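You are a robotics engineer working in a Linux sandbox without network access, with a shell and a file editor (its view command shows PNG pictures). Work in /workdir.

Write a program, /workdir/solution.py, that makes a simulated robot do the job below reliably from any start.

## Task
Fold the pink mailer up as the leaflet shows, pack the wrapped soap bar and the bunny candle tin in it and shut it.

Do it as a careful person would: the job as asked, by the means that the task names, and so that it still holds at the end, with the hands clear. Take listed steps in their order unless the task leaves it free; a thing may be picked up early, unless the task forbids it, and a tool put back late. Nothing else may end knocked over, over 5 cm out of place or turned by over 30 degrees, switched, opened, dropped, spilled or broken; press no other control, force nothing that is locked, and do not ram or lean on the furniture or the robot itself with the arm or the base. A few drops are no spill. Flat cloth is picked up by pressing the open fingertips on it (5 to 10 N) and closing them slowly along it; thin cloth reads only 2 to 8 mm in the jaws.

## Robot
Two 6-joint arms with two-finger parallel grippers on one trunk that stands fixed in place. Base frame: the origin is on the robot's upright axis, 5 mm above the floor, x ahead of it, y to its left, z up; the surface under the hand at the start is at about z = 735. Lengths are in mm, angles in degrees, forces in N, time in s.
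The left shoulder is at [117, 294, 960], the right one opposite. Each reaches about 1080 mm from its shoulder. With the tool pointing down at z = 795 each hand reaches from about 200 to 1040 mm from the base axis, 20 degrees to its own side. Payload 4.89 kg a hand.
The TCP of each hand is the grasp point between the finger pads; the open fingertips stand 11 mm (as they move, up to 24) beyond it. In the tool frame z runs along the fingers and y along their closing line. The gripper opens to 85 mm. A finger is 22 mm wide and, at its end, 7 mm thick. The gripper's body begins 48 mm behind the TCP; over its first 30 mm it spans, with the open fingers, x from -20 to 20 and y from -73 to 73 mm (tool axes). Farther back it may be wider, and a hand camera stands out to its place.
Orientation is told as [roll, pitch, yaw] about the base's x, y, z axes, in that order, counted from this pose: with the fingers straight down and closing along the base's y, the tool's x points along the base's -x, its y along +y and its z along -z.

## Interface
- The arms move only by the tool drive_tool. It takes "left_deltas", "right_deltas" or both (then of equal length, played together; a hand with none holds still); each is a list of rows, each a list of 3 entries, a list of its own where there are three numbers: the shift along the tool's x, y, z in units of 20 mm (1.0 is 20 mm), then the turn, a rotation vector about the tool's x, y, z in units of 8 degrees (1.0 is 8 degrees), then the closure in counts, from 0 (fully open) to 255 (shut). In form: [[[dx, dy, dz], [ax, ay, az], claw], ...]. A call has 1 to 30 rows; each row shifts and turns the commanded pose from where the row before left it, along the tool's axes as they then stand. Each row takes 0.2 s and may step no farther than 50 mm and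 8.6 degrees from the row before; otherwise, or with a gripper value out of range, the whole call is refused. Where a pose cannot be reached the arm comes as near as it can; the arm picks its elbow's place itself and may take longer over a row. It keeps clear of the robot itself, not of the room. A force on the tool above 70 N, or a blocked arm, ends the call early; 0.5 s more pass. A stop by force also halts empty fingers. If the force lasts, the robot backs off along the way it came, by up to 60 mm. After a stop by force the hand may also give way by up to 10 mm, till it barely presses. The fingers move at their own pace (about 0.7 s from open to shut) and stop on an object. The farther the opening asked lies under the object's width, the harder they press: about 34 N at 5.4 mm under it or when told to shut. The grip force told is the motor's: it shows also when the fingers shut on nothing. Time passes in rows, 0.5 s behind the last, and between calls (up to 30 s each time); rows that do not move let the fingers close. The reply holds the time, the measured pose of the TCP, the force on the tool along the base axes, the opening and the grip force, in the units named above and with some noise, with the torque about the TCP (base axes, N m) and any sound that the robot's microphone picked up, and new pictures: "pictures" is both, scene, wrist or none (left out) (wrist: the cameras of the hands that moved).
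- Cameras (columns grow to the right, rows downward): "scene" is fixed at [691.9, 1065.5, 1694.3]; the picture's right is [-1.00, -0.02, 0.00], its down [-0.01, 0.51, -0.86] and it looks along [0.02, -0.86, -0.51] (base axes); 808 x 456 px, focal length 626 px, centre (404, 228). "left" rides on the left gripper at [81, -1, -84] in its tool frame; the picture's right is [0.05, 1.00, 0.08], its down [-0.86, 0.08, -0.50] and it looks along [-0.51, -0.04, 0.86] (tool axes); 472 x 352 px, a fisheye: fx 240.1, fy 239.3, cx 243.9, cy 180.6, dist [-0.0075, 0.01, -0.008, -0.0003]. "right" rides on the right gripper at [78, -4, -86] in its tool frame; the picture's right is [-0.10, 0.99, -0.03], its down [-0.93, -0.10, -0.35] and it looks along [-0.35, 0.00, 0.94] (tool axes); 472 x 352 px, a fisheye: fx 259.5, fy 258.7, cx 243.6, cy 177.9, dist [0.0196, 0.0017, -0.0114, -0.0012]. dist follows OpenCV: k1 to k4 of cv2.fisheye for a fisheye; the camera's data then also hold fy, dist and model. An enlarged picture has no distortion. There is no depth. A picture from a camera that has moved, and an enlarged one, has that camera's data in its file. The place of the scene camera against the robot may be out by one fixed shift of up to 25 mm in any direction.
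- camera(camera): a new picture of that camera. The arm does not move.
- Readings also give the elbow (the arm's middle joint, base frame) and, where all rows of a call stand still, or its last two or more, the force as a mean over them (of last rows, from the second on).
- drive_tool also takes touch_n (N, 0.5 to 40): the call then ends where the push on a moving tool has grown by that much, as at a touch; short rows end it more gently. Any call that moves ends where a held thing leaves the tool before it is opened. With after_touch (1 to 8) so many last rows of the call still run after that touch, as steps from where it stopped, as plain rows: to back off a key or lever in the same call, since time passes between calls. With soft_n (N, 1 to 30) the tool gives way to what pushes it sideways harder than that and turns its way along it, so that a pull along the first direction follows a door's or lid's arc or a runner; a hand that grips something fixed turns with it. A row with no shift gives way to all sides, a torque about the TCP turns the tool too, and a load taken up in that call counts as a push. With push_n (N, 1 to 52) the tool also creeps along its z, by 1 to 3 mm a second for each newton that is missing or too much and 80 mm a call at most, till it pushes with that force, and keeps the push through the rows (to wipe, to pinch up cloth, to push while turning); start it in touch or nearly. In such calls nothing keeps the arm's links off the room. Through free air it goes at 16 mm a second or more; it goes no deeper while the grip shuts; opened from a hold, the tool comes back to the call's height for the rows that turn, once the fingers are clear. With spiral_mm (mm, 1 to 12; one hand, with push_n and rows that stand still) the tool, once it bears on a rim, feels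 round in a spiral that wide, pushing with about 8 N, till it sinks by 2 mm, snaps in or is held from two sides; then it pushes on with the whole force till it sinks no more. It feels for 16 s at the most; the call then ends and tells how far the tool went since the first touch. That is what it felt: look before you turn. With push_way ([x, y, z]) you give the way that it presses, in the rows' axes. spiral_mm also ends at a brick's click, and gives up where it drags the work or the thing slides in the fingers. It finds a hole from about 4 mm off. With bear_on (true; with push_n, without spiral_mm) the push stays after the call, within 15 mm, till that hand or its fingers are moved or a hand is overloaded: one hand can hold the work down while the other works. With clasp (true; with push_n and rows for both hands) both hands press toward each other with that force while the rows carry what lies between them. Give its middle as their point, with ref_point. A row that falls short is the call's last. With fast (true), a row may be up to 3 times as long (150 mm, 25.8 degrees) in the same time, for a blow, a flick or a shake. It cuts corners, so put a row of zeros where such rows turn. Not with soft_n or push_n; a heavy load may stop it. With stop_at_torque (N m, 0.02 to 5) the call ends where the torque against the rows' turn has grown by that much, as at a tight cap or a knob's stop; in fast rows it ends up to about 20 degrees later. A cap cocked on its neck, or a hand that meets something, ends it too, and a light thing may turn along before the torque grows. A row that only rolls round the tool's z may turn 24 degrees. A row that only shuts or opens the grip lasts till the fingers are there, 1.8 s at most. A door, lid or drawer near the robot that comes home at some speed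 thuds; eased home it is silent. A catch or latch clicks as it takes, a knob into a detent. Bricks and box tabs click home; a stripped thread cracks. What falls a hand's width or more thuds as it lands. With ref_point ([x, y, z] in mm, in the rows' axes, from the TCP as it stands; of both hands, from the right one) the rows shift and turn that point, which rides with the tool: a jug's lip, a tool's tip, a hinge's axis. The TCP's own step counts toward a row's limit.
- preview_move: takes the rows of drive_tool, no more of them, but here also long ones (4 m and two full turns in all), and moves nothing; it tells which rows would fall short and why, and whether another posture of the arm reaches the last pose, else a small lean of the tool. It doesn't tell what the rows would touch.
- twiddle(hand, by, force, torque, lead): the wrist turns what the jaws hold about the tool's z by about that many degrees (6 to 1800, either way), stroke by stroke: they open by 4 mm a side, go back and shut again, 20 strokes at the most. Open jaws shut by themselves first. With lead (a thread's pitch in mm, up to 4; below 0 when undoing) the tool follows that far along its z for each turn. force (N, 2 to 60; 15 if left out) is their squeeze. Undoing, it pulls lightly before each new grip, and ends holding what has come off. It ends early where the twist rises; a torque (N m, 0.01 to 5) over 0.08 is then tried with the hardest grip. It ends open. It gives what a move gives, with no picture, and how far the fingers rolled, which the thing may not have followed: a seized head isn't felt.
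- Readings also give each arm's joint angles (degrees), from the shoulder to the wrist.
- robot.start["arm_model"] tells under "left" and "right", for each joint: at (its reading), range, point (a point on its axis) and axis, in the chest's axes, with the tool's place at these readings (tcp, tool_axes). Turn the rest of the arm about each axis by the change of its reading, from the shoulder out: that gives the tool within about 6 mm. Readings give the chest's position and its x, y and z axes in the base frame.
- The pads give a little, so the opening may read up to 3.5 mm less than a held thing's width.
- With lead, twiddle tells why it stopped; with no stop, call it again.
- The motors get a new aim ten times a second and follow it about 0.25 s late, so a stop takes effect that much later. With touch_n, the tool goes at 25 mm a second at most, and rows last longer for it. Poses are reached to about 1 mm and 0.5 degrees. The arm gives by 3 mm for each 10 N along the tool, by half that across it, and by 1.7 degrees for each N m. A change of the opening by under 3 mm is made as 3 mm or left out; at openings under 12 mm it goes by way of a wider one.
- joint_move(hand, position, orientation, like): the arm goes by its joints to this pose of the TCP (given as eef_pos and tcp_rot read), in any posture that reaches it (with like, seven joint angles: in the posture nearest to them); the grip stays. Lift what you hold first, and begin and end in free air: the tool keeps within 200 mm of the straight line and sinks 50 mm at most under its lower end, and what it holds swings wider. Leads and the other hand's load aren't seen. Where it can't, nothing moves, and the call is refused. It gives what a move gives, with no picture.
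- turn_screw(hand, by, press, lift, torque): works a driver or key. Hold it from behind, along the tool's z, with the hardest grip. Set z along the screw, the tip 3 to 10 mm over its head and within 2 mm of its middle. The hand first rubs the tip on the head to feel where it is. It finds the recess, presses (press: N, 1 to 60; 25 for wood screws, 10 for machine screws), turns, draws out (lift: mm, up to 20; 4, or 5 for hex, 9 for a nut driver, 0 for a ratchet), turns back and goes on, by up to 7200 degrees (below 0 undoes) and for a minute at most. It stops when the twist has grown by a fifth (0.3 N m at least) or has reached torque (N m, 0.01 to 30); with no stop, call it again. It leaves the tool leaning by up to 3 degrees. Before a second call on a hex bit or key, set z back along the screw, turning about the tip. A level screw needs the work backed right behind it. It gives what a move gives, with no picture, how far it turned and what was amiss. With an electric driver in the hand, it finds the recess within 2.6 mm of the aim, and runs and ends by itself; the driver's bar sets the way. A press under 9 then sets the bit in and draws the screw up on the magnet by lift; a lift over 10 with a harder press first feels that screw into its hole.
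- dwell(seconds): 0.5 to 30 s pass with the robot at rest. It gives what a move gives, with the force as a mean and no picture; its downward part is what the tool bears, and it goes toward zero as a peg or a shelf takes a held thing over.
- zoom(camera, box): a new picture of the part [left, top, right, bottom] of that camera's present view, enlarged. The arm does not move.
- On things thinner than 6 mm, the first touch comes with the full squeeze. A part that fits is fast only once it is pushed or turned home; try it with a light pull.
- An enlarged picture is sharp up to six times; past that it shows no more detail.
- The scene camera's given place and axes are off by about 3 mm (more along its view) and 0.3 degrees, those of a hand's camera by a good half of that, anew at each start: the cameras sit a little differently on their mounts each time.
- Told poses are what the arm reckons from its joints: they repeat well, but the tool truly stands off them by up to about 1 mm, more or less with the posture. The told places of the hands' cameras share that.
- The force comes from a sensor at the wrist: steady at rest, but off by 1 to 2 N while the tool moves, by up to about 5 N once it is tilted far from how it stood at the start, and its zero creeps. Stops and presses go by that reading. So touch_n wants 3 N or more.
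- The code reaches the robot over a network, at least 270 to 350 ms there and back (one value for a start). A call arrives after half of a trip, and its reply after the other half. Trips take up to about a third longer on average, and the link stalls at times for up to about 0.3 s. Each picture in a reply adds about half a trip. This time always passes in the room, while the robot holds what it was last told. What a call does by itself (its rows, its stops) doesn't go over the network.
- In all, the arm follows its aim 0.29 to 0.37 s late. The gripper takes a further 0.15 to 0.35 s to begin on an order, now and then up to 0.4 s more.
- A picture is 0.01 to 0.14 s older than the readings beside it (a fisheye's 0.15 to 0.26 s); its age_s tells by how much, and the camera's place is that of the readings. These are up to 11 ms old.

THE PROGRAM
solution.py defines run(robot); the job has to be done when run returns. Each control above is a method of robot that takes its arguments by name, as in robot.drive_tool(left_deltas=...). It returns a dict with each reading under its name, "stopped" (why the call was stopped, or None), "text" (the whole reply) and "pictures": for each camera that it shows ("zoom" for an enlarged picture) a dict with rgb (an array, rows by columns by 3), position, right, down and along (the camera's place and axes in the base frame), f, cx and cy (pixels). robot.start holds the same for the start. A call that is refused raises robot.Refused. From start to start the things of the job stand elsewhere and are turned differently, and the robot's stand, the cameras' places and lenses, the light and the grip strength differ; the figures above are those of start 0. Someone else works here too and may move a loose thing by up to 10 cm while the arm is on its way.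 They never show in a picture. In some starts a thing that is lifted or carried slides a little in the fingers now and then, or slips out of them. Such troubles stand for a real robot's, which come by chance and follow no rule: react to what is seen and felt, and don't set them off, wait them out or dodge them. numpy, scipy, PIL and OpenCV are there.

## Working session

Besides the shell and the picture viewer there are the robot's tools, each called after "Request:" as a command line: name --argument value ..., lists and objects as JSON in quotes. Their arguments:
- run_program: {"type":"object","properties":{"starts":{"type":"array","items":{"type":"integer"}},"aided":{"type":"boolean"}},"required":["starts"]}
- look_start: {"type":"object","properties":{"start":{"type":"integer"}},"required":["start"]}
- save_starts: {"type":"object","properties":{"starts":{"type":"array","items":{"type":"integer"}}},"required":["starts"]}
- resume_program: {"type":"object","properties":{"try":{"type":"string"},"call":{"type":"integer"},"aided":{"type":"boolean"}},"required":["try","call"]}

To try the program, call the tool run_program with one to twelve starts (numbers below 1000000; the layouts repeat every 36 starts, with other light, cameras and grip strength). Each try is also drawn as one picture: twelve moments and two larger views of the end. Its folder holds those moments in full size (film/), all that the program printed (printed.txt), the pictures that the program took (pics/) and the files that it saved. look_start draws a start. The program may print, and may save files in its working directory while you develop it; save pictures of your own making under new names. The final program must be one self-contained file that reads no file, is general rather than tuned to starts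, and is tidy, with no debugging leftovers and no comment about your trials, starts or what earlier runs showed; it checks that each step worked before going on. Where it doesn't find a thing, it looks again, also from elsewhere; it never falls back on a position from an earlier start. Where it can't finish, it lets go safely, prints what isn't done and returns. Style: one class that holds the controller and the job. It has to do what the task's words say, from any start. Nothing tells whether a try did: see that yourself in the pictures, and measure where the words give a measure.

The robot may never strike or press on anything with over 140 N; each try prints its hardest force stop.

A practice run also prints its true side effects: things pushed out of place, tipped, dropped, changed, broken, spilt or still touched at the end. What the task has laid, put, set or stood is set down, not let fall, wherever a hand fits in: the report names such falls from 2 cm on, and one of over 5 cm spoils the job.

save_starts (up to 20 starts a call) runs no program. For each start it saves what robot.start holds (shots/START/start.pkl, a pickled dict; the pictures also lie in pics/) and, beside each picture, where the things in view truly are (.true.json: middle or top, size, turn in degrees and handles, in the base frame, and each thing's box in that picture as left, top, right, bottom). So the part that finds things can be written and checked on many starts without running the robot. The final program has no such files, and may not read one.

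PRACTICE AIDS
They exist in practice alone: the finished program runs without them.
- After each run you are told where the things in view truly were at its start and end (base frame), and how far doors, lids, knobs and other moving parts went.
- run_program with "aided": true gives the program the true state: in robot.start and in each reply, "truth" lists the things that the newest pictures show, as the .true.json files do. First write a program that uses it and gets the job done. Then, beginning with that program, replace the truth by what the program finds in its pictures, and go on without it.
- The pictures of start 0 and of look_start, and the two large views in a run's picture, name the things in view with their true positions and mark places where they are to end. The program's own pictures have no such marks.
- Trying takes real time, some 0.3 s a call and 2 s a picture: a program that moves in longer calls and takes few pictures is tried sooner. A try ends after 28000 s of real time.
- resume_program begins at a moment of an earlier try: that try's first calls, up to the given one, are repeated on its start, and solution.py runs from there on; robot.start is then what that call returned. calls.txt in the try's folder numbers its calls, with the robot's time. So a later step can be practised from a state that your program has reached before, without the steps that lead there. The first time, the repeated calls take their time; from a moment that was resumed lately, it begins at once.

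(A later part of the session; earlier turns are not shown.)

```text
truly, at the start (base frame, mm): pink mailer middle [681.0, -260.0, 751.0], turned 52.0 degrees; wrapped soap bar middle [807.0, -453.0, 759.0], turned -44.0 degrees; pink mailer inside top [678.0, -258.0, 752.0], turned 52.0 degrees; bunny candle tin middle [665.0, 42.0, 758.0], turned -8.0 degrees; pink mailer left lid wing middle [487.0, -243.0, 751.0], turned to 0.0 degrees (shut 90.0, open 0.0); pink mailer left back ear middle [548.0, -300.0, 751.0], turned to 0.0 degrees (shut 90.0, open 0.0); pink mailer left inner wall middle [563.0, -414.0, 751.0], turned to -0.0 degrees (shut 90.0, open 0.0); pink mailer left wall top middle [584.0, -387.0, 751.0], turned to -0.0 degrees (shut 90.0, open 0.0); pink mailer left outer wall middle [605.0, -359.0, 751.0], turned to -0.0 degrees (shut 90.0, open 0.0); pink mailer right lid wing middle [615.0, -77.0, 751.0], turned to 0.0 degrees (shut 90.0, open 0.0); pink mailer tuck flap middle [489.0, -112.0, 751.0], turned to -0.0 degrees (shut 90.0, open 0.0); pink mailer lid middle [551.0, -160.0, 751.0], turned to -0.0 degrees (shut 90.0, open 0.0); pink mailer back wall middle [615.0, -209.0, 751.0], turned to -0.0 degrees (shut 90.0, open 0.0); pink mailer left front ear middle [677.0, -399.0, 751.0], turned to -0.0 degrees (shut 90.0, open 0.0); pink mailer right back ear middle [685.0, -121.0, 751.0], turned to 0.0 degrees (shut 90.0, open 0.0)
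truly, at the end (base frame, mm): pink mailer right wall top middle [558.0, -128.0, 814.0], turned to 92.2 degrees (shut 90.0, open 0.0); pink mailer left wall top middle [561.0, 52.0, 814.0], turned to 92.8 degrees (shut 90.0, open 0.0); pink mailer right lid wing middle [559.0, -119.0, 789.0], turned to 92.5 degrees (shut 90.0, open 0.0); pink mailer left lid wing middle [562.0, 43.0, 789.0], turned to 93.1 degrees (shut 90.0, open 0.0); pink mailer right outer wall middle [557.0, -132.0, 783.0], turned to 89.6 degrees (shut 90.0, open 0.0); pink mailer left outer wall middle [561.0, 55.0, 783.0], turned to 89.6 degrees (shut 90.0, open 0.0); pink mailer right inner wall middle [558.0, -124.0, 783.0], turned to 87.2 degrees (shut 90.0, open 0.0); pink mailer left inner wall middle [561.0, 48.0, 783.0], turned to 86.5 degrees (shut 90.0, open 0.0); pink mailer lid middle [560.0, -38.0, 812.0], turned to 91.4 degrees (shut 90.0, open 0.0); pink mailer front wall middle [507.0, -37.0, 782.0], turned to 89.2 degrees (shut 90.0, open 0.0); pink mailer tuck flap middle [510.0, -37.0, 781.0], turned to 88.2 degrees (shut 90.0, open 0.0); pink mailer back wall middle [610.0, -39.0, 783.0], turned to 91.2 degrees (shut 90.0, open 0.0); striped carousel roof middle [767.0, 367.0, 775.0], turned -96.0 degrees
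truly, parts that move: pink mailer left lid wing turns from 90 (shut) to 0 (open) degrees: 0 at the start, 0 to 163.5 on the way, 93.1 at the end; pink mailer left back ear turns from 90 (shut) to 0 (open) degrees: 0 at the start, -47.6 to 158.1 on the way, 89.5 at the end; pink mailer left inner wall turns from 90 (shut) to 0 (open) degrees: -0 at the start, -0 to 139.9 on the way, 86.5 at the end; pink mailer left wall top turns from 90 (shut) to 0 (open) degrees: -0 at the start, -0.8 to 94.1 on the way, 92.8 at the end; pink mailer left outer wall turns from 90 (shut) to 0 (open) degrees: -0 at the start, -0.1 to 90.4 on the way, 89.6 at the end; pink mailer right lid wing turns from 90 (shut) to 0 (open) degrees: 0 at the start, -0.2 to 162.8 on the way, 92.5 at the end; pink mailer tuck flap turns from 90 (shut) to 0 (open) degrees: -0 at the start, -0 to 116.4 on the way, 88.2 at the end; pink mailer lid turns from 90 (shut) to 0 (open) degrees: -0 at the start, -6.2 to 91.5 on the way, 91.4 at the end
Could not pack the soap: the load has slipped out of the jaws.
Could not pack the soap: the load has slipped out of the jaws.
The mailer is packed and shut.

start 1107: the program ran to its end; ended at 756 s after 288 calls; force stops 0; side effects: none; picture: runs/065_start1107/film.png
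truly, at the start (base frame, mm): pink mailer middle [702.0, -160.0, 739.0], turned -44.0 degrees; wrapped soap bar middle [824.0, -506.0, 747.0], turned -52.0 degrees; pink mailer inside top [705.0, -157.0, 740.0], turned -44.0 degrees; bunny candle tin middle [757.0, 185.0, 747.0], turned -170.0 degrees; pink mailer left inner wall middle [562.0, -26.0, 739.0], turned to -0.0 degrees (shut 90.0, open 0.0); pink mailer left wall top middle [587.0, -49.0, 739.0], turned to -0.0 degrees (shut 90.0, open 0.0); pink mailer left back ear middle [677.0, -23.0, 739.0], turned to 0.0 degrees (shut 90.0, open 0.0); pink mailer right front ear middle [727.0, -297.0, 739.0], turned to -0.0 degrees (shut 90.0, open 0.0); pink mailer left outer wall middle [612.0, -73.0, 739.0], turned to -0.0 degrees (shut 90.0, open 0.0); pink mailer left lid wing middle [740.0, 31.0, 739.0], turned to 0.0 degrees (shut 90.0, open 0.0); pink mailer front wall middle [645.0, -220.0, 739.0], turned to 0.0 degrees (shut 90.0, open 0.0); pink mailer right outer wall middle [792.0, -246.0, 739.0], turned to -0.0 degrees (shut 90.0, open 0.0); pink mailer right wall top middle [817.0, -271.0, 739.0], turned to -0.0 degrees (shut 90.0, open 0.0); pink mailer right inner wall middle [842.0, -294.0, 739.0], turned to -0.0 degrees (shut 90.0, open 0.0); pink mailer left front ear middle [564.0, -141.0, 739.0], turned to -0.0 degrees (shut 90.0, open 0.0); pink mailer back wall middle [760.0, -100.0, 739.0], turned to -0.0 degrees (shut 90.0, open 0.0)
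truly, at the end (base frame, mm): pink mailer left wall top middle [555.0, 46.0, 802.0], turned to 93.4 degrees (shut 90.0, open 0.0); pink mailer right wall top middle [550.0, -134.0, 802.0], turned to 92.9 degrees (shut 90.0, open 0.0); pink mailer left lid wing middle [556.0, 37.0, 777.0], turned to 92.6 degrees (shut 90.0, open 0.0); pink mailer right lid wing middle [552.0, -125.0, 777.0], turned to 92.8 degrees (shut 90.0, open 0.0); pink mailer left outer wall middle [555.0, 50.0, 771.0], turned to 89.6 degrees (shut 90.0, open 0.0); pink mailer right outer wall middle [550.0, -137.0, 771.0], turned to 89.6 degrees (shut 90.0, open 0.0); pink mailer left inner wall middle [555.0, 43.0, 771.0], turned to 85.9 degrees (shut 90.0, open 0.0); pink mailer right inner wall middle [550.0, -130.0, 771.0], turned to 86.4 degrees (shut 90.0, open 0.0); pink mailer lid middle [553.0, -44.0, 800.0], turned to 91.4 degrees (shut 90.0, open 0.0); pink mailer front wall middle [501.0, -42.0, 770.0], turned to 89.2 degrees (shut 90.0, open 0.0); pink mailer back wall middle [603.0, -45.0, 770.0], turned to 91.2 degrees (shut 90.0, open 0.0); striped carousel roof middle [811.0, 316.0, 760.0], turned -102.0 degrees
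truly, parts that move: pink mailer left inner wall turns from 90 (shut) to 0 (open) degrees: -0 at the start, -0 to 131.8 on the way, 85.9 at the end; pink mailer left wall top turns from 90 (shut) to 0 (open) degrees: -0 at the start, -0.8 to 94.7 on the way, 93.4 at the end; pink mailer left back ear turns from 90 (shut) to 0 (open) degrees: 0 at the start, -35.4 to 157.5 on the way, 89.5 at the end; pink mailer right front ear turns from 90 (shut) to 0 (open) degrees: -0 at the start, -35.9 to 159.5 on the way, 89.4 at the end; pink mailer left outer wall turns from 90 (shut) to 0 (open) degrees: -0 at the start, -0.1 to 90.5 on the way, 89.6 at the end; pink mailer left lid wing turns from 90 (shut) to 0 (open) degrees: 0 at the start, 0 to 163 on the way, 92.6 at the end; pink mailer front wall turns from 90 (shut) to 0 (open) degrees: 0 at the start, 0 to 150.7 on the way, 89.2 at the end; pink mailer right outer wall turns from 90 (shut) to 0 (open) degrees: -0 at the start, -0.1 to 90.5 on the way, 89.6 at the end
The mailer is packed and shut.

start 1108: the program ran to its end; ended at 799 s after 289 calls; force stops 0; side effects: none; picture: runs/065_start1108/film.png
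truly, at the start (base frame, mm): pink mailer middle [571.0, -227.0, 747.0], turned -137.0 degrees; wrapped soap bar middle [788.0, 13.0, 757.0], turned -87.0 degrees; pink mailer inside top [573.0, -230.0, 749.0], turned -137.0 degrees; bunny candle tin middle [508.0, -506.0, 755.0], turned -41.0 degrees; pink mailer left front ear middle [597.0, -90.0, 747.0], turned to -0.0 degrees (shut 90.0, open 0.0); pink mailer right lid wing middle [606.0, -419.0, 747.0], turned to 0.0 degrees (shut 90.0, open 0.0); pink mailer right back ear middle [544.0, -363.0, 747.0], turned to 0.0 degrees (shut 90.0, open 0.0); pink mailer right inner wall middle [429.0, -359.0, 747.0], turned to -0.0 degrees (shut 90.0, open 0.0); pink mailer front wall middle [514.0, -166.0, 747.0], turned to 0.0 degrees (shut 90.0, open 0.0); pink mailer right wall top middle [454.0, -336.0, 747.0], turned to -0.0 degrees (shut 90.0, open 0.0); pink mailer left outer wall middle [662.0, -141.0, 747.0], turned to -0.0 degrees (shut 90.0, open 0.0); pink mailer left wall top middle [687.0, -118.0, 747.0], turned to -0.0 degrees (shut 90.0, open 0.0); pink mailer left inner wall middle [712.0, -94.0, 747.0], turned to -0.0 degrees (shut 90.0, open 0.0); pink mailer right outer wall middle [479.0, -312.0, 747.0], turned to -0.0 degrees (shut 90.0, open 0.0); pink mailer lid middle [683.0, -347.0, 747.0], turned to -0.0 degrees (shut 90.0, open 0.0); pink mailer left back ear middle [708.0, -210.0, 747.0], turned to 0.0 degrees (shut 90.0, open 0.0)
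truly, at the end (base frame, mm): pink mailer right wall top middle [505.0, -251.0, 810.0], turned to 92.9 degrees (shut 90.0, open 0.0); pink mailer left wall top middle [526.0, -71.0, 810.0], turned to 92.9 degrees (shut 90.0, open 0.0); pink mailer right lid wing middle [508.0, -242.0, 785.0], turned to 92.5 degrees (shut 90.0, open 0.0); pink mailer left lid wing middle [526.0, -81.0, 785.0], turned to 92.8 degrees (shut 90.0, open 0.0); pink mailer right outer wall middle [505.0, -254.0, 779.0], turned to 89.6 degrees (shut 90.0, open 0.0); pink mailer right inner wall middle [506.0, -247.0, 779.0], turned to 86.4 degrees (shut 90.0, open 0.0); pink mailer left outer wall middle [526.0, -68.0, 779.0], turned to 89.6 degrees (shut 90.0, open 0.0); pink mailer left inner wall middle [525.0, -75.0, 779.0], turned to 86.4 degrees (shut 90.0, open 0.0); pink mailer lid middle [516.0, -161.0, 808.0], turned to 91.4 degrees (shut 90.0, open 0.0); pink mailer front wall middle [464.0, -155.0, 779.0], turned to 89.2 degrees (shut 90.0, open 0.0); pink mailer back wall middle [566.0, -167.0, 779.0], turned to 91.2 degrees (shut 90.0, open 0.0); striped carousel roof middle [645.0, 251.0, 769.0], turned -56.0 degrees
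truly, parts that move: pink mailer left front ear turns from 90 (shut) to 0 (open) degrees: -0 at the start, -25.9 to 161.7 on the way, 89.4 at the end; pink mailer right lid wing turns from 90 (shut) to 0 (open) degrees: 0 at the start, -0.5 to 162.1 on the way, 92.5 at the end; pink mailer right back ear turns from 90 (shut) to 0 (open) degrees: 0 at the start, -35.4 to 158.7 on the way, 89.5 at the end; pink mailer right inner wall turns from 90 (shut) to 0 (open) degrees: -0 at the start, -0 to 130.3 on the way, 86.4 at the end; pink mailer front wall turns from 90 (shut) to 0 (open) degrees: 0 at the start, 0 to 147.6 on the way, 89.2 at the end; pink mailer right wall top turns from 90 (shut) to 0 (open) degrees: -0 at the start, -0.8 to 94.9 on the way, 92.9 at the end; pink mailer left outer wall turns from 90 (shut) to 0 (open) degrees: -0 at the start, -0.1 to 90.4 on the way, 89.6 at the end; pink mailer left wall top turns from 90 (shut) to 0 (open) degrees: -0 at the start, -0.8 to 94.1 on the way, 92.9 at the end
The mailer is packed and shut.

start 1109: the program ran to its end; ended at 843 s after 309 calls; force stops 0; side effects: none; picture: runs/065_start1109/film.png
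truly, at the start (base frame, mm): pink mailer middle [504.0, -307.0, 747.0], turned -158.0 degrees; wrapped soap bar middle [804.0, -122.0, 757.0], turned 91.0 degrees; pink mailer inside top [506.0, -311.0, 749.0], turned -158.0 degrees; bunny candle tin middle [394.0, -602.0, 755.0], turned 154.0 degrees; flowered carousel column middle [568.0, 278.0, 805.0], turned -102.0 degrees; pink mailer right lid wing middle [469.0, -499.0, 747.0], turned to 0.0 degrees (shut 90.0, open 0.0); pink mailer tuck flap middle [596.0, -531.0, 747.0], turned to -0.0 degrees (shut 90.0, open 0.0); pink mailer lid middle [566.0, -459.0, 747.0], turned to -0.0 degrees (shut 90.0, open 0.0); pink mailer right back ear middle [431.0, -425.0, 747.0], turned to 0.0 degrees (shut 90.0, open 0.0); brown carousel bunny middle [690.0, 565.0, 770.0], turned -108.0 degrees; round carousel base middle [735.0, 382.0, 851.0], turned -116.0 degrees; pink mailer back wall middle [535.0, -384.0, 747.0], turned to -0.0 degrees (shut 90.0, open 0.0); pink mailer right wall top middle [356.0, -367.0, 747.0], turned to -0.0 degrees (shut 90.0, open 0.0); brown carousel bunny middle [757.0, 535.0, 770.0], turned -90.0 degrees; pink mailer right inner wall middle [325.0, -380.0, 747.0], turned to -0.0 degrees (shut 90.0, open 0.0); pink mailer right outer wall middle [388.0, -354.0, 747.0], turned to -0.0 degrees (shut 90.0, open 0.0)
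truly, at the end (base frame, mm): pink mailer left wall top middle [539.0, -126.0, 810.0], turned to 92.8 degrees (shut 90.0, open 0.0); pink mailer right wall top middle [501.0, -302.0, 810.0], turned to 92.0 degrees (shut 90.0, open 0.0); pink mailer left lid wing middle [538.0, -135.0, 785.0], turned to 93.0 degrees (shut 90.0, open 0.0); pink mailer right lid wing middle [505.0, -293.0, 785.0], turned to 92.5 degrees (shut 90.0, open 0.0); pink mailer left outer wall middle [539.0, -122.0, 779.0], turned to 89.6 degrees (shut 90.0, open 0.0); pink mailer right outer wall middle [500.0, -305.0, 779.0], turned to 89.6 degrees (shut 90.0, open 0.0); pink mailer left inner wall middle [538.0, -129.0, 779.0], turned to 86.6 degrees (shut 90.0, open 0.0); pink mailer right inner wall middle [502.0, -298.0, 780.0], turned to 87.3 degrees (shut 90.0, open 0.0); pink mailer lid middle [520.0, -214.0, 808.0], turned to 91.4 degrees (shut 90.0, open 0.0); pink mailer front wall middle [469.0, -203.0, 779.0], turned to 89.2 degrees (shut 90.0, open 0.0); pink mailer back wall middle [570.0, -224.0, 779.0], turned to 91.2 degrees (shut 90.0, open 0.0); striped carousel roof middle [646.0, 106.0, 772.0], turned -83.0 degrees; flowered carousel column middle [568.0, 278.0, 805.0], turned -102.0 degrees; mailer leaflet middle [870.0, -459.0, 879.0], turned -112.0 degrees
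truly, parts that move: pink mailer right lid wing turns from 90 (shut) to 0 (open) degrees: 0 at the start, 0 to 162.3 on the way, 92.5 at the end; pink mailer tuck flap turns from 90 (shut) to 0 (open) degrees: -0 at the start, -0 to 118.9 on the way, 88.2 at the end; pink mailer lid turns from 90 (shut) to 0 (open) degrees: -0 at the start, -8.8 to 91.4 on the way, 91.4 at the end; pink mailer right back ear turns from 90 (shut) to 0 (open) degrees: 0 at the start, -43.9 to 157.2 on the way, 89.4 at the end; pink mailer back wall turns from 90 (shut) to 0 (open) degrees: -0 at the start, -0 to 152 on the way, 91.2 at the end; pink mailer right wall top turns from 90 (shut) to 0 (open) degrees: -0 at the start, -0.8 to 94.9 on the way, 92 at the end; pink mailer right inner wall turns from 90 (shut) to 0 (open) degrees: -0 at the start, -0 to 132.8 on the way, 87.3 at the end; pink mailer right outer wall turns from 90 (shut) to 0 (open) degrees: -0 at the start, -0 to 90.5 on the way, 89.6 at the end
The mailer is packed and shut.

start 1110: the program ran to its end; ended at 788 s after 295 calls; force stops 0; side effects: none; picture: runs/065_start1110/film.png
truly, at the start (base frame, mm): pink mailer middle [688.0, -288.0, 739.0], turned 128.0 degrees; wrapped soap bar middle [738.0, -579.0, 748.0], turned -118.0 degrees; pink mailer inside top [685.0, -291.0, 741.0], turned 128.0 degrees; bunny candle tin middle [682.0, 16.0, 747.0], turned 39.0 degrees; pink mailer left lid wing middle [622.0, -472.0, 739.0], turned to 0.0 degrees (shut 90.0, open 0.0); pink mailer tuck flap middle [496.0, -436.0, 739.0], turned to -0.0 degrees (shut 90.0, open 0.0); pink mailer right inner wall middle [570.0, -135.0, 739.0], turned to -0.0 degrees (shut 90.0,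 open 0.0); pink mailer right wall top middle [590.0, -161.0, 739.0], turned to -0.0 degrees (shut 90.0, open 0.0); pink mailer lid middle [558.0, -388.0, 739.0], turned to -0.0 degrees (shut 90.0, open 0.0); pink mailer right outer wall middle [612.0, -189.0, 739.0], turned to -0.0 degrees (shut 90.0, open 0.0); pink mailer left back ear middle [692.0, -427.0, 739.0], turned to 0.0 degrees (shut 90.0, open 0.0); pink mailer right back ear middle [555.0, -249.0, 739.0], turned to 0.0 degrees (shut 90.0, open 0.0); pink mailer back wall middle [622.0, -339.0, 739.0], turned to -0.0 degrees (shut 90.0, open 0.0); pink mailer right front ear middle [684.0, -149.0, 739.0], turned to -0.0 degrees (shut 90.0, open 0.0); pink mailer right lid wing middle [494.0, -305.0, 739.0], turned to 0.0 degrees (shut 90.0, open 0.0); pink mailer left outer wall middle [764.0, -387.0, 739.0], turned to -0.0 degrees (shut 90.0, open 0.0)
truly, at the end (base frame, mm): pink mailer right wall top middle [528.0, -307.0, 802.0], turned to 92.7 degrees (shut 90.0, open 0.0); pink mailer left wall top middle [558.0, -129.0, 802.0], turned to 92.8 degrees (shut 90.0, open 0.0); pink mailer right lid wing middle [531.0, -299.0, 777.0], turned to 91.2 degrees (shut 90.0, open 0.0); pink mailer left lid wing middle [558.0, -138.0, 777.0], turned to 91.7 degrees (shut 90.0, open 0.0); pink mailer right outer wall middle [527.0, -310.0, 771.0], turned to 89.6 degrees (shut 90.0, open 0.0); pink mailer left outer wall middle [559.0, -126.0, 771.0], turned to 89.6 degrees (shut 90.0, open 0.0); pink mailer right inner wall middle [528.0, -303.0, 771.0], turned to 86.7 degrees (shut 90.0, open 0.0); pink mailer left inner wall middle [558.0, -133.0, 771.0], turned to 86.6 degrees (shut 90.0, open 0.0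); pink mailer lid middle [543.0, -218.0, 800.0], turned to 91.4 degrees (shut 90.0, open 0.0); pink mailer front wall middle [492.0, -209.0, 770.0], turned to 89.2 degrees (shut 90.0, open 0.0); pink mailer back wall middle [593.0, -227.0, 771.0], turned to 91.2 degrees (shut 90.0, open 0.0)
truly, parts that move: pink mailer left lid wing turns from 90 (shut) to 0 (open) degrees: 0 at the start, 0 to 161.3 on the way, 91.7 at the end; pink mailer tuck flap turns from 90 (shut) to 0 (open) degrees: -0 at the start, -0 to 114.2 on the way, 88.2 at the end; pink mailer right inner wall turns from 90 (shut) to 0 (open) degrees: -0 at the start, -0 to 128.9 on the way, 86.7 at the end; pink mailer right wall top turns from 90 (shut) to 0 (open) degrees: -0 at the start, -0.7 to 95 on the way, 92.7 at the end; pink mailer lid turns from 90 (shut) to 0 (open) degrees: -0 at the start, -2.7 to 91.5 on the way, 91.4 at the end; pink mailer right outer wall turns from 90 (shut) to 0 (open) degrees: -0 at the start, -0 to 90.5 on the way, 89.6 at the end; pink mailer left back ear turns from 90 (shut) to 0 (open) degrees: 0 at the start, -30.7 to 155.7 on the way, 89.5 at the end; pink mailer right back ear turns from 90 (shut) to 0 (open) degrees: 0 at the start, -30.7 to 155.7 on the way, 89.5 at the end
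The mailer is packed and shut.

start 1111: the program ran to its end; ended at 839 s after 314 calls; force stops 0; side effects: none; picture: runs/065_start1111/film.png
truly, at the start (base frame, mm): pink mailer middle [825.0, -307.0, 749.0], turned 27.0 degrees; wrapped soap bar middle [754.0, 50.0, 758.0], turned -47.0 degrees; pink mailer inside top [823.0, -303.0, 751.0], turned 27.0 degrees; bunny candle tin middle [914.0, -518.0, 757.0], turned 69.0 degrees; pink mailer tuck flap middle [717.0, -90.0, 749.0], turned to -0.0 degrees (shut 90.0, open 0.0); pink mailer left inner wall middle [652.0, -393.0, 749.0], turned to -0.0 degrees (shut 90.0, open 0.0); pink mailer left wall top middle [682.0, -378.0, 749.0], turned to -0.0 degrees (shut 90.0, open 0.0); pink mailer left lid wing middle [658.0, -207.0, 749.0], turned to 0.0 degrees (shut 90.0, open 0.0); pink mailer left back ear middle [688.0, -284.0, 749.0], turned to 0.0 degrees (shut 90.0, open 0.0); pink mailer lid middle [752.0, -160.0, 749.0], turned to -0.0 degrees (shut 90.0, open 0.0); pink mailer left outer wall middle [713.0, -363.0, 749.0], turned to -0.0 degrees (shut 90.0, open 0.0); pink mailer right lid wing middle [846.0, -113.0, 749.0], turned to 0.0 degrees (shut 90.0, open 0.0)
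truly, at the end (base frame, mm): pink mailer middle [623.0, -103.0, 749.0], turned -97.0 degrees; pink mailer right wall top middle [612.0, -193.0, 812.0], turned to 92.0 degrees (shut 90.0, open 0.0); pink mailer left wall top middle [635.0, -14.0, 812.0], turned to 93.1 degrees (shut 90.0, open 0.0); pink mailer right lid wing middle [615.0, -183.0, 787.0], turned to 93.6 degrees (shut 90.0, open 0.0); pink mailer left lid wing middle [635.0, -23.0, 787.0], turned to 93.2 degrees (shut 90.0, open 0.0); pink mailer right outer wall middle [612.0, -196.0, 781.0], turned to 89.6 degrees (shut 90.0, open 0.0); pink mailer left outer wall middle [635.0, -10.0, 781.0], turned to 89.6 degrees (shut 90.0, open 0.0); pink mailer right inner wall middle [613.0, -189.0, 782.0], turned to 87.4 degrees (shut 90.0, open 0.0); pink mailer left inner wall middle [634.0, -18.0, 781.0], turned to 86.2 degrees (shut 90.0, open 0.0); pink mailer lid middle [624.0, -103.0, 810.0], turned to 91.4 degrees (shut 90.0, open 0.0); pink mailer front wall middle [572.0, -97.0, 781.0], turned to 89.2 degrees (shut 90.0, open 0.0); pink mailer tuck flap middle [575.0, -97.0, 780.0], turned to 88.1 degrees (shut 90.0, open 0.0); pink mailer back wall middle [674.0, -110.0, 781.0], turned to 91.2 degrees (shut 90.0, open 0.0); striped carousel roof middle [806.0, 301.0, 770.0], turned -127.0 degrees
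truly, parts that move: pink mailer tuck flap turns from 90 (shut) to 0 (open) degrees: -0 at the start, -0 to 116.8 on the way, 88.1 at the end; pink mailer left inner wall turns from 90 (shut) to 0 (open) degrees: -0 at the start, -0 to 136.4 on the way, 86.2 at the end; pink mailer left wall top turns from 90 (shut) to 0 (open) degrees: -0 at the start, -0.8 to 94.5 on the way, 93.1 at the end; pink mailer left lid wing turns from 90 (shut) to 0 (open) degrees: 0 at the start, -0.3 to 163.8 on the way, 93.2 at the end; pink mailer left back ear turns from 90 (shut) to 0 (open) degrees: 0 at the start, -52 to 157.8 on the way, 89.5 at the end; pink mailer lid turns from 90 (shut) to 0 (open) degrees: -0 at the start, -7.1 to 91.5 on the way, 91.4 at the end; pink mailer left outer wall turns from 90 (shut) to 0 (open) degrees: -0 at the start, -0 to 90.5 on the way, 89.6 at the end; pink mailer right lid wing turns from 90 (shut) to 0 (open) degrees: 0 at the start, 0 to 164.4 on the way, 93.6 at the end
The mailer is packed and shut.
```

```bash
cd /workdir && ls runs/065_start1100/pics | tail -8; cat > chk.py <<'E'
import sys,glob,cv2,numpy as np
ims=[]
for d in sorted(glob.glob(f'runs/{sys.argv[1]}_*')):
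    P=sorted(glob.glob(d+'/pics/*.png'))
    a,b=cv2.imread(P[-3]),cv2.imread(P[-1])
    im=np.hstack([cv2.resize(x[90:300,150:340],(200,220)) for x in (a,b)])
    cv2.putText(im,d[-4:],(4,16),0,.55,(0,0,255),2); ims.append(im)
ims+=[ims[0]*0]*(-len(ims)%3)
cv2.imwrite('v/chk.png',np.vstack([np.hstack(ims[i:i+3]) for i in range(0,len(ims),3)]))
E
python3 chk.py 065
```

```text
335_left.json
335_left.png
341_right.json
341_right.png
359_right.json
359_right.png
360_left.json
360_left.png
```

View /workdir/v/chk.png

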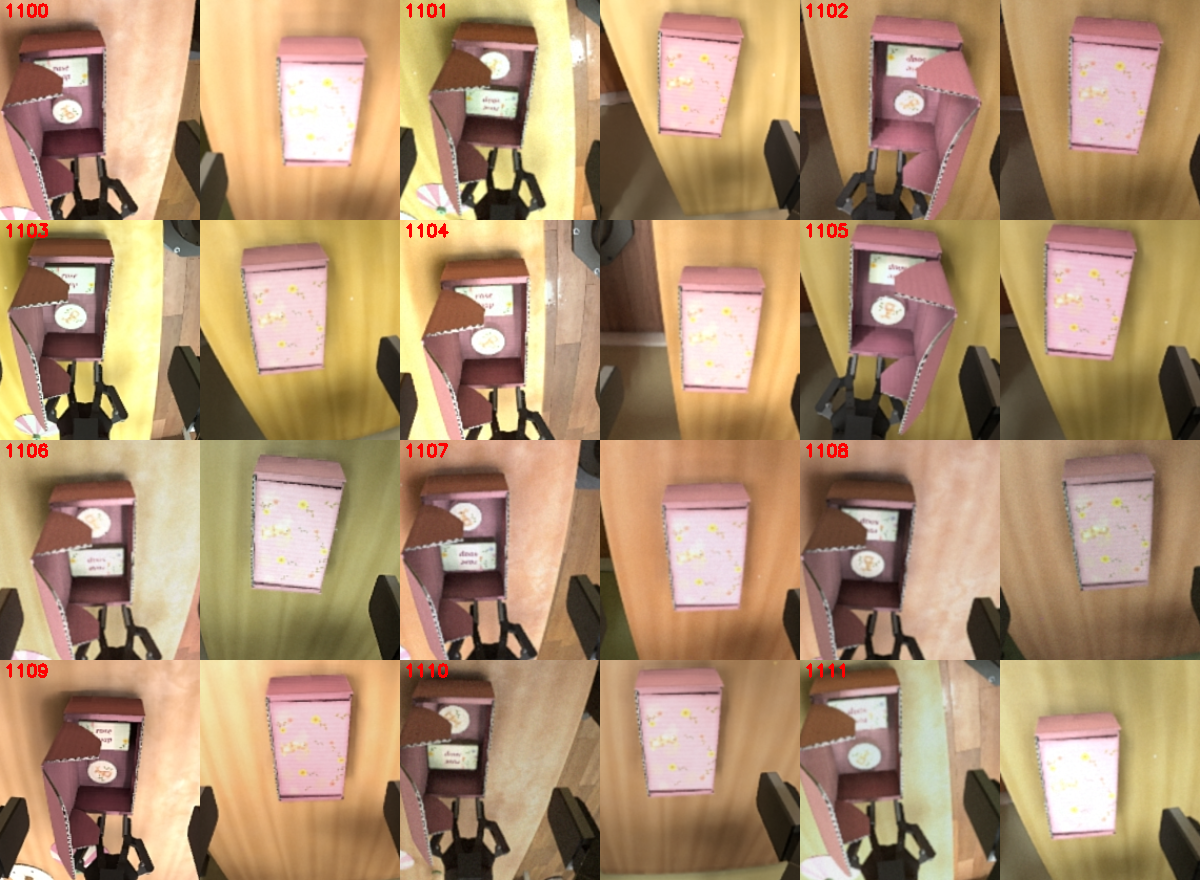

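Request:
run_program --starts '[1112,1113,1114,1115,1116,1117,1118,1119,1120,1121,1122,1123]'

```text
start 1112: the program ran to its end; ended at 895 s after 348 calls; force stops 0; side effects: none; picture: runs/066_start1112/film.png
truly, at the start (base frame, mm): pink mailer middle [664.0, -231.0, 749.0], turned 159.0 degrees; wrapped soap bar middle [806.0, -467.0, 758.0], turned -133.0 degrees; pink mailer inside top [663.0, -235.0, 751.0], turned 159.0 degrees; bunny candle tin middle [820.0, 131.0, 756.0], turned 175.0 degrees; pink mailer tuck flap middle [579.0, -458.0, 749.0], turned to -0.0 degrees (shut 90.0, open 0.0); pink mailer lid middle [606.0, -385.0, 749.0], turned to -0.0 degrees (shut 90.0, open 0.0); pink mailer right lid wing middle [508.0, -348.0, 749.0], turned to 0.0 degrees (shut 90.0, open 0.0); pink mailer left lid wing middle [704.0, -422.0, 749.0], turned to 0.0 degrees (shut 90.0, open 0.0); flowered carousel column middle [680.0, 506.0, 801.0], turned -86.0 degrees; pink mailer back wall middle [635.0, -309.0, 749.0], turned to -0.0 degrees (shut 90.0, open 0.0); pink mailer right back ear middle [530.0, -268.0, 749.0], turned to 0.0 degrees (shut 90.0, open 0.0); pink mailer left back ear middle [741.0, -347.0, 749.0], turned to 0.0 degrees (shut 90.0, open 0.0); striped carousel roof middle [650.0, 344.0, 773.0], turned -124.0 degrees; pink mailer right outer wall middle [547.0, -187.0, 749.0], turned to -0.0 degrees (shut 90.0, open 0.0); pink mailer left outer wall middle [781.0, -276.0, 749.0], turned to -0.0 degrees (shut 90.0, open 0.0); pink mailer right wall top middle [515.0, -175.0, 749.0], turned to -0.0 degrees (shut 90.0, open 0.0)
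truly, at the end (base frame, mm): pink mailer right wall top middle [565.0, -155.0, 812.0], turned to 92.4 degrees (shut 90.0, open 0.0); pink mailer left wall top middle [620.0, 17.0, 812.0], turned to 93.7 degrees (shut 90.0, open 0.0); pink mailer right lid wing middle [569.0, -147.0, 787.0], turned to 92.2 degrees (shut 90.0, open 0.0); pink mailer left lid wing middle [618.0, 8.0, 787.0], turned to 93.1 degrees (shut 90.0, open 0.0); pink mailer right outer wall middle [564.0, -158.0, 781.0], turned to 89.6 degrees (shut 90.0, open 0.0); pink mailer left outer wall middle [621.0, 20.0, 781.0], turned to 89.6 degrees (shut 90.0, open 0.0); pink mailer right inner wall middle [566.0, -151.0, 781.0], turned to 86.9 degrees (shut 90.0, open 0.0); pink mailer left inner wall middle [619.0, 13.0, 781.0], turned to 85.6 degrees (shut 90.0, open 0.0); pink mailer lid middle [593.0, -69.0, 810.0], turned to 91.4 degrees (shut 90.0, open 0.0); pink mailer front wall middle [543.0, -53.0, 780.0], turned to 89.2 degrees (shut 90.0, open 0.0); pink mailer back wall middle [641.0, -84.0, 781.0], turned to 91.2 degrees (shut 90.0, open 0.0); striped carousel roof middle [650.0, 344.0, 773.0], turned -124.0 degrees
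truly, parts that move: pink mailer tuck flap turns from 90 (shut) to 0 (open) degrees: -0 at the start, -0 to 117.9 on the way, 88.1 at the end; pink mailer lid turns from 90 (shut) to 0 (open) degrees: -0 at the start, -2.8 to 91.5 on the way, 91.4 at the end; pink mailer right lid wing turns from 90 (shut) to 0 (open) degrees: 0 at the start, -0.1 to 162.2 on the way, 92.2 at the end; pink mailer left lid wing turns from 90 (shut) to 0 (open) degrees: 0 at the start, 0 to 163.8 on the way, 93.1 at the end; pink mailer back wall turns from 90 (shut) to 0 (open) degrees: -0 at the start, -0 to 148.7 on the way, 91.2 at the end; pink mailer right back ear turns from 90 (shut) to 0 (open) degrees: 0 at the start, -28.8 to 154.4 on the way, 89.5 at the end; pink mailer left back ear turns from 90 (shut) to 0 (open) degrees: 0 at the start, -28.8 to 159.4 on the way, 89.5 at the end; pink mailer right outer wall turns from 90 (shut) to 0 (open) degrees: -0 at the start, -0 to 90.5 on the way, 89.6 at the end
Could not pack the soap: the load has slipped out of the jaws.
Could not pack the soap: the load has slipped out of the jaws.
Could not pack the soap: the load has slipped out of the jaws.
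The mailer is packed and shut.

start 1113: the program ran to its end; ended at 848 s after 310 calls; force stops 0; side effects: none; picture: runs/066_start1113/film.png
truly, at the start (base frame, mm): pink mailer middle [746.0, -65.0, 738.0], turned 168.0 degrees; wrapped soap bar middle [891.0, -262.0, 747.0], turned 2.0 degrees; pink mailer inside top [745.0, -68.0, 739.0], turned 168.0 degrees; bunny candle tin middle [929.0, 200.0, 746.0], turned -148.0 degrees; pink mailer tuck flap middle [696.0, -301.0, 738.0], turned to -0.0 degrees (shut 90.0, open 0.0); pink mailer right lid wing middle [610.0, -204.0, 738.0], turned to 0.0 degrees (shut 90.0, open 0.0); pink mailer lid middle [712.0, -225.0, 738.0], turned to -0.0 degrees (shut 90.0, open 0.0); pink mailer right back ear middle [619.0, -121.0, 738.0], turned to 0.0 degrees (shut 90.0, open 0.0); pink mailer back wall middle [729.0, -146.0, 738.0], turned to -0.0 degrees (shut 90.0, open 0.0); pink mailer right front ear middle [653.0, 38.0, 738.0], turned to -0.0 degrees (shut 90.0, open 0.0); pink mailer left lid wing middle [815.0, -247.0, 738.0], turned to 0.0 degrees (shut 90.0, open 0.0); pink mailer front wall middle [763.0, 16.0, 738.0], turned to 0.0 degrees (shut 90.0, open 0.0); pink mailer right outer wall middle [624.0, -39.0, 738.0], turned to -0.0 degrees (shut 90.0, open 0.0); pink mailer right wall top middle [590.0, -32.0, 738.0], turned to -0.0 degrees (shut 90.0, open 0.0); pink mailer right inner wall middle [557.0, -25.0, 738.0], turned to -0.0 degrees (shut 90.0, open 0.0); pink mailer left back ear middle [840.0, -167.0, 738.0], turned to 0.0 degrees (shut 90.0, open 0.0)
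truly, at the end (base frame, mm): pink mailer left wall top middle [565.0, 91.0, 801.0], turned to 93.1 degrees (shut 90.0, open 0.0); pink mailer right wall top middle [552.0, -89.0, 801.0], turned to 91.8 degrees (shut 90.0, open 0.0); pink mailer left lid wing middle [566.0, 81.0, 776.0], turned to 93.6 degrees (shut 90.0, open 0.0); pink mailer right lid wing middle [554.0, -80.0, 776.0], turned to 92.6 degrees (shut 90.0, open 0.0); pink mailer left outer wall middle [565.0, 94.0, 770.0], turned to 89.6 degrees (shut 90.0, open 0.0); pink mailer right outer wall middle [551.0, -93.0, 770.0], turned to 89.6 degrees (shut 90.0, open 0.0); pink mailer left inner wall middle [565.0, 87.0, 770.0], turned to 86.3 degrees (shut 90.0, open 0.0); pink mailer right inner wall middle [552.0, -85.0, 770.0], turned to 87.6 degrees (shut 90.0, open 0.0); pink mailer lid middle [559.0, 1.0, 799.0], turned to 91.4 degrees (shut 90.0, open 0.0); pink mailer front wall middle [506.0, 5.0, 769.0], turned to 89.2 degrees (shut 90.0, open 0.0); pink mailer back wall middle [609.0, -3.0, 770.0], turned to 91.2 degrees (shut 90.0, open 0.0); striped carousel roof middle [731.0, 409.0, 759.0], turned -65.0 degrees
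truly, parts that move: pink mailer tuck flap turns from 90 (shut) to 0 (open) degrees: -0 at the start, -0 to 117.6 on the way, 88.2 at the end; pink mailer right lid wing turns from 90 (shut) to 0 (open) degrees: 0 at the start, 0 to 162.6 on the way, 92.6 at the end; pink mailer lid turns from 90 (shut) to 0 (open) degrees: -0 at the start, -5 to 91.5 on the way, 91.4 at the end; pink mailer right back ear turns from 90 (shut) to 0 (open) degrees: 0 at the start, -41.5 to 155.9 on the way, 89.4 at the end; pink mailer back wall turns from 90 (shut) to 0 (open) degrees: -0 at the start, -0 to 151.6 on the way, 91.2 at the end; pink mailer right front ear turns from 90 (shut) to 0 (open) degrees: -0 at the start, -47.2 to 163.6 on the way, 89.4 at the end; pink mailer left lid wing turns from 90 (shut) to 0 (open) degrees: 0 at the start, -0.2 to 164.1 on the way, 93.6 at the end; pink mailer front wall turns from 90 (shut) to 0 (open) degrees: 0 at the start, 0 to 153.3 on the way, 89.2 at the end
The mailer is packed and shut.

start 1114: the program ran to its end; ended at 861 s after 322 calls; force stops 0; side effects: none; picture: runs/066_start1114/film.png
truly, at the start (base frame, mm): pink mailer middle [607.0, -237.0, 742.0], turned 58.0 degrees; wrapped soap bar middle [875.0, -581.0, 751.0], turned 123.0 degrees; pink mailer inside top [604.0, -235.0, 744.0], turned 58.0 degrees; bunny candle tin middle [904.0, 144.0, 751.0], turned -115.0 degrees; pink mailer left back ear middle [478.0, -289.0, 742.0], turned to 0.0 degrees (shut 90.0, open 0.0); pink mailer left inner wall middle [504.0, -402.0, 742.0], turned to -0.0 degrees (shut 90.0, open 0.0); pink mailer left wall top middle [522.0, -373.0, 742.0], turned to -0.0 degrees (shut 90.0, open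 0.0); pink mailer left outer wall middle [541.0, -343.0, 742.0], turned to -0.0 degrees (shut 90.0, open 0.0); pink mailer left lid wing middle [412.0, -239.0, 742.0], turned to 0.0 degrees (shut 90.0, open 0.0); pink mailer left front ear middle [617.0, -376.0, 742.0], turned to -0.0 degrees (shut 90.0, open 0.0); pink mailer back wall middle [537.0, -193.0, 742.0], turned to -0.0 degrees (shut 90.0, open 0.0); pink mailer lid middle [468.0, -150.0, 742.0], turned to -0.0 degrees (shut 90.0, open 0.0); pink mailer tuck flap middle [402.0, -109.0, 742.0], turned to -0.0 degrees (shut 90.0, open 0.0); pink mailer front wall middle [677.0, -281.0, 742.0], turned to 0.0 degrees (shut 90.0, open 0.0); flowered carousel column middle [777.0, 470.0, 799.0], turned -72.0 degrees; pink mailer right back ear middle [598.0, -99.0, 742.0], turned to 0.0 degrees (shut 90.0, open 0.0)
truly, at the end (base frame, mm): pink mailer left wall top middle [553.0, -37.0, 805.0], turned to 93.5 degrees (shut 90.0, open 0.0); pink mailer right wall top middle [560.0, -217.0, 805.0], turned to 92.0 degrees (shut 90.0, open 0.0); pink mailer left lid wing middle [555.0, -46.0, 780.0], turned to 92.0 degrees (shut 90.0, open 0.0); pink mailer right lid wing middle [561.0, -207.0, 780.0], turned to 93.0 degrees (shut 90.0, open 0.0); pink mailer left outer wall middle [553.0, -33.0, 774.0], turned to 89.6 degrees (shut 90.0, open 0.0); pink mailer right outer wall middle [560.0, -220.0, 774.0], turned to 89.6 degrees (shut 90.0, open 0.0); pink mailer left inner wall middle [553.0, -40.0, 774.0], turned to 85.8 degrees (shut 90.0, open 0.0); pink mailer right inner wall middle [560.0, -213.0, 775.0], turned to 87.4 degrees (shut 90.0, open 0.0); pink mailer lid middle [557.0, -127.0, 803.0],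 turned to 91.4 degrees (shut 90.0, open 0.0); pink mailer front wall middle [505.0, -129.0, 774.0], turned to 89.2 degrees (shut 90.0, open 0.0); pink mailer back wall middle [607.0, -125.0, 774.0], turned to 91.2 degrees (shut 90.0, open 0.0); striped carousel roof middle [735.0, 266.0, 763.0], turned -106.0 degrees
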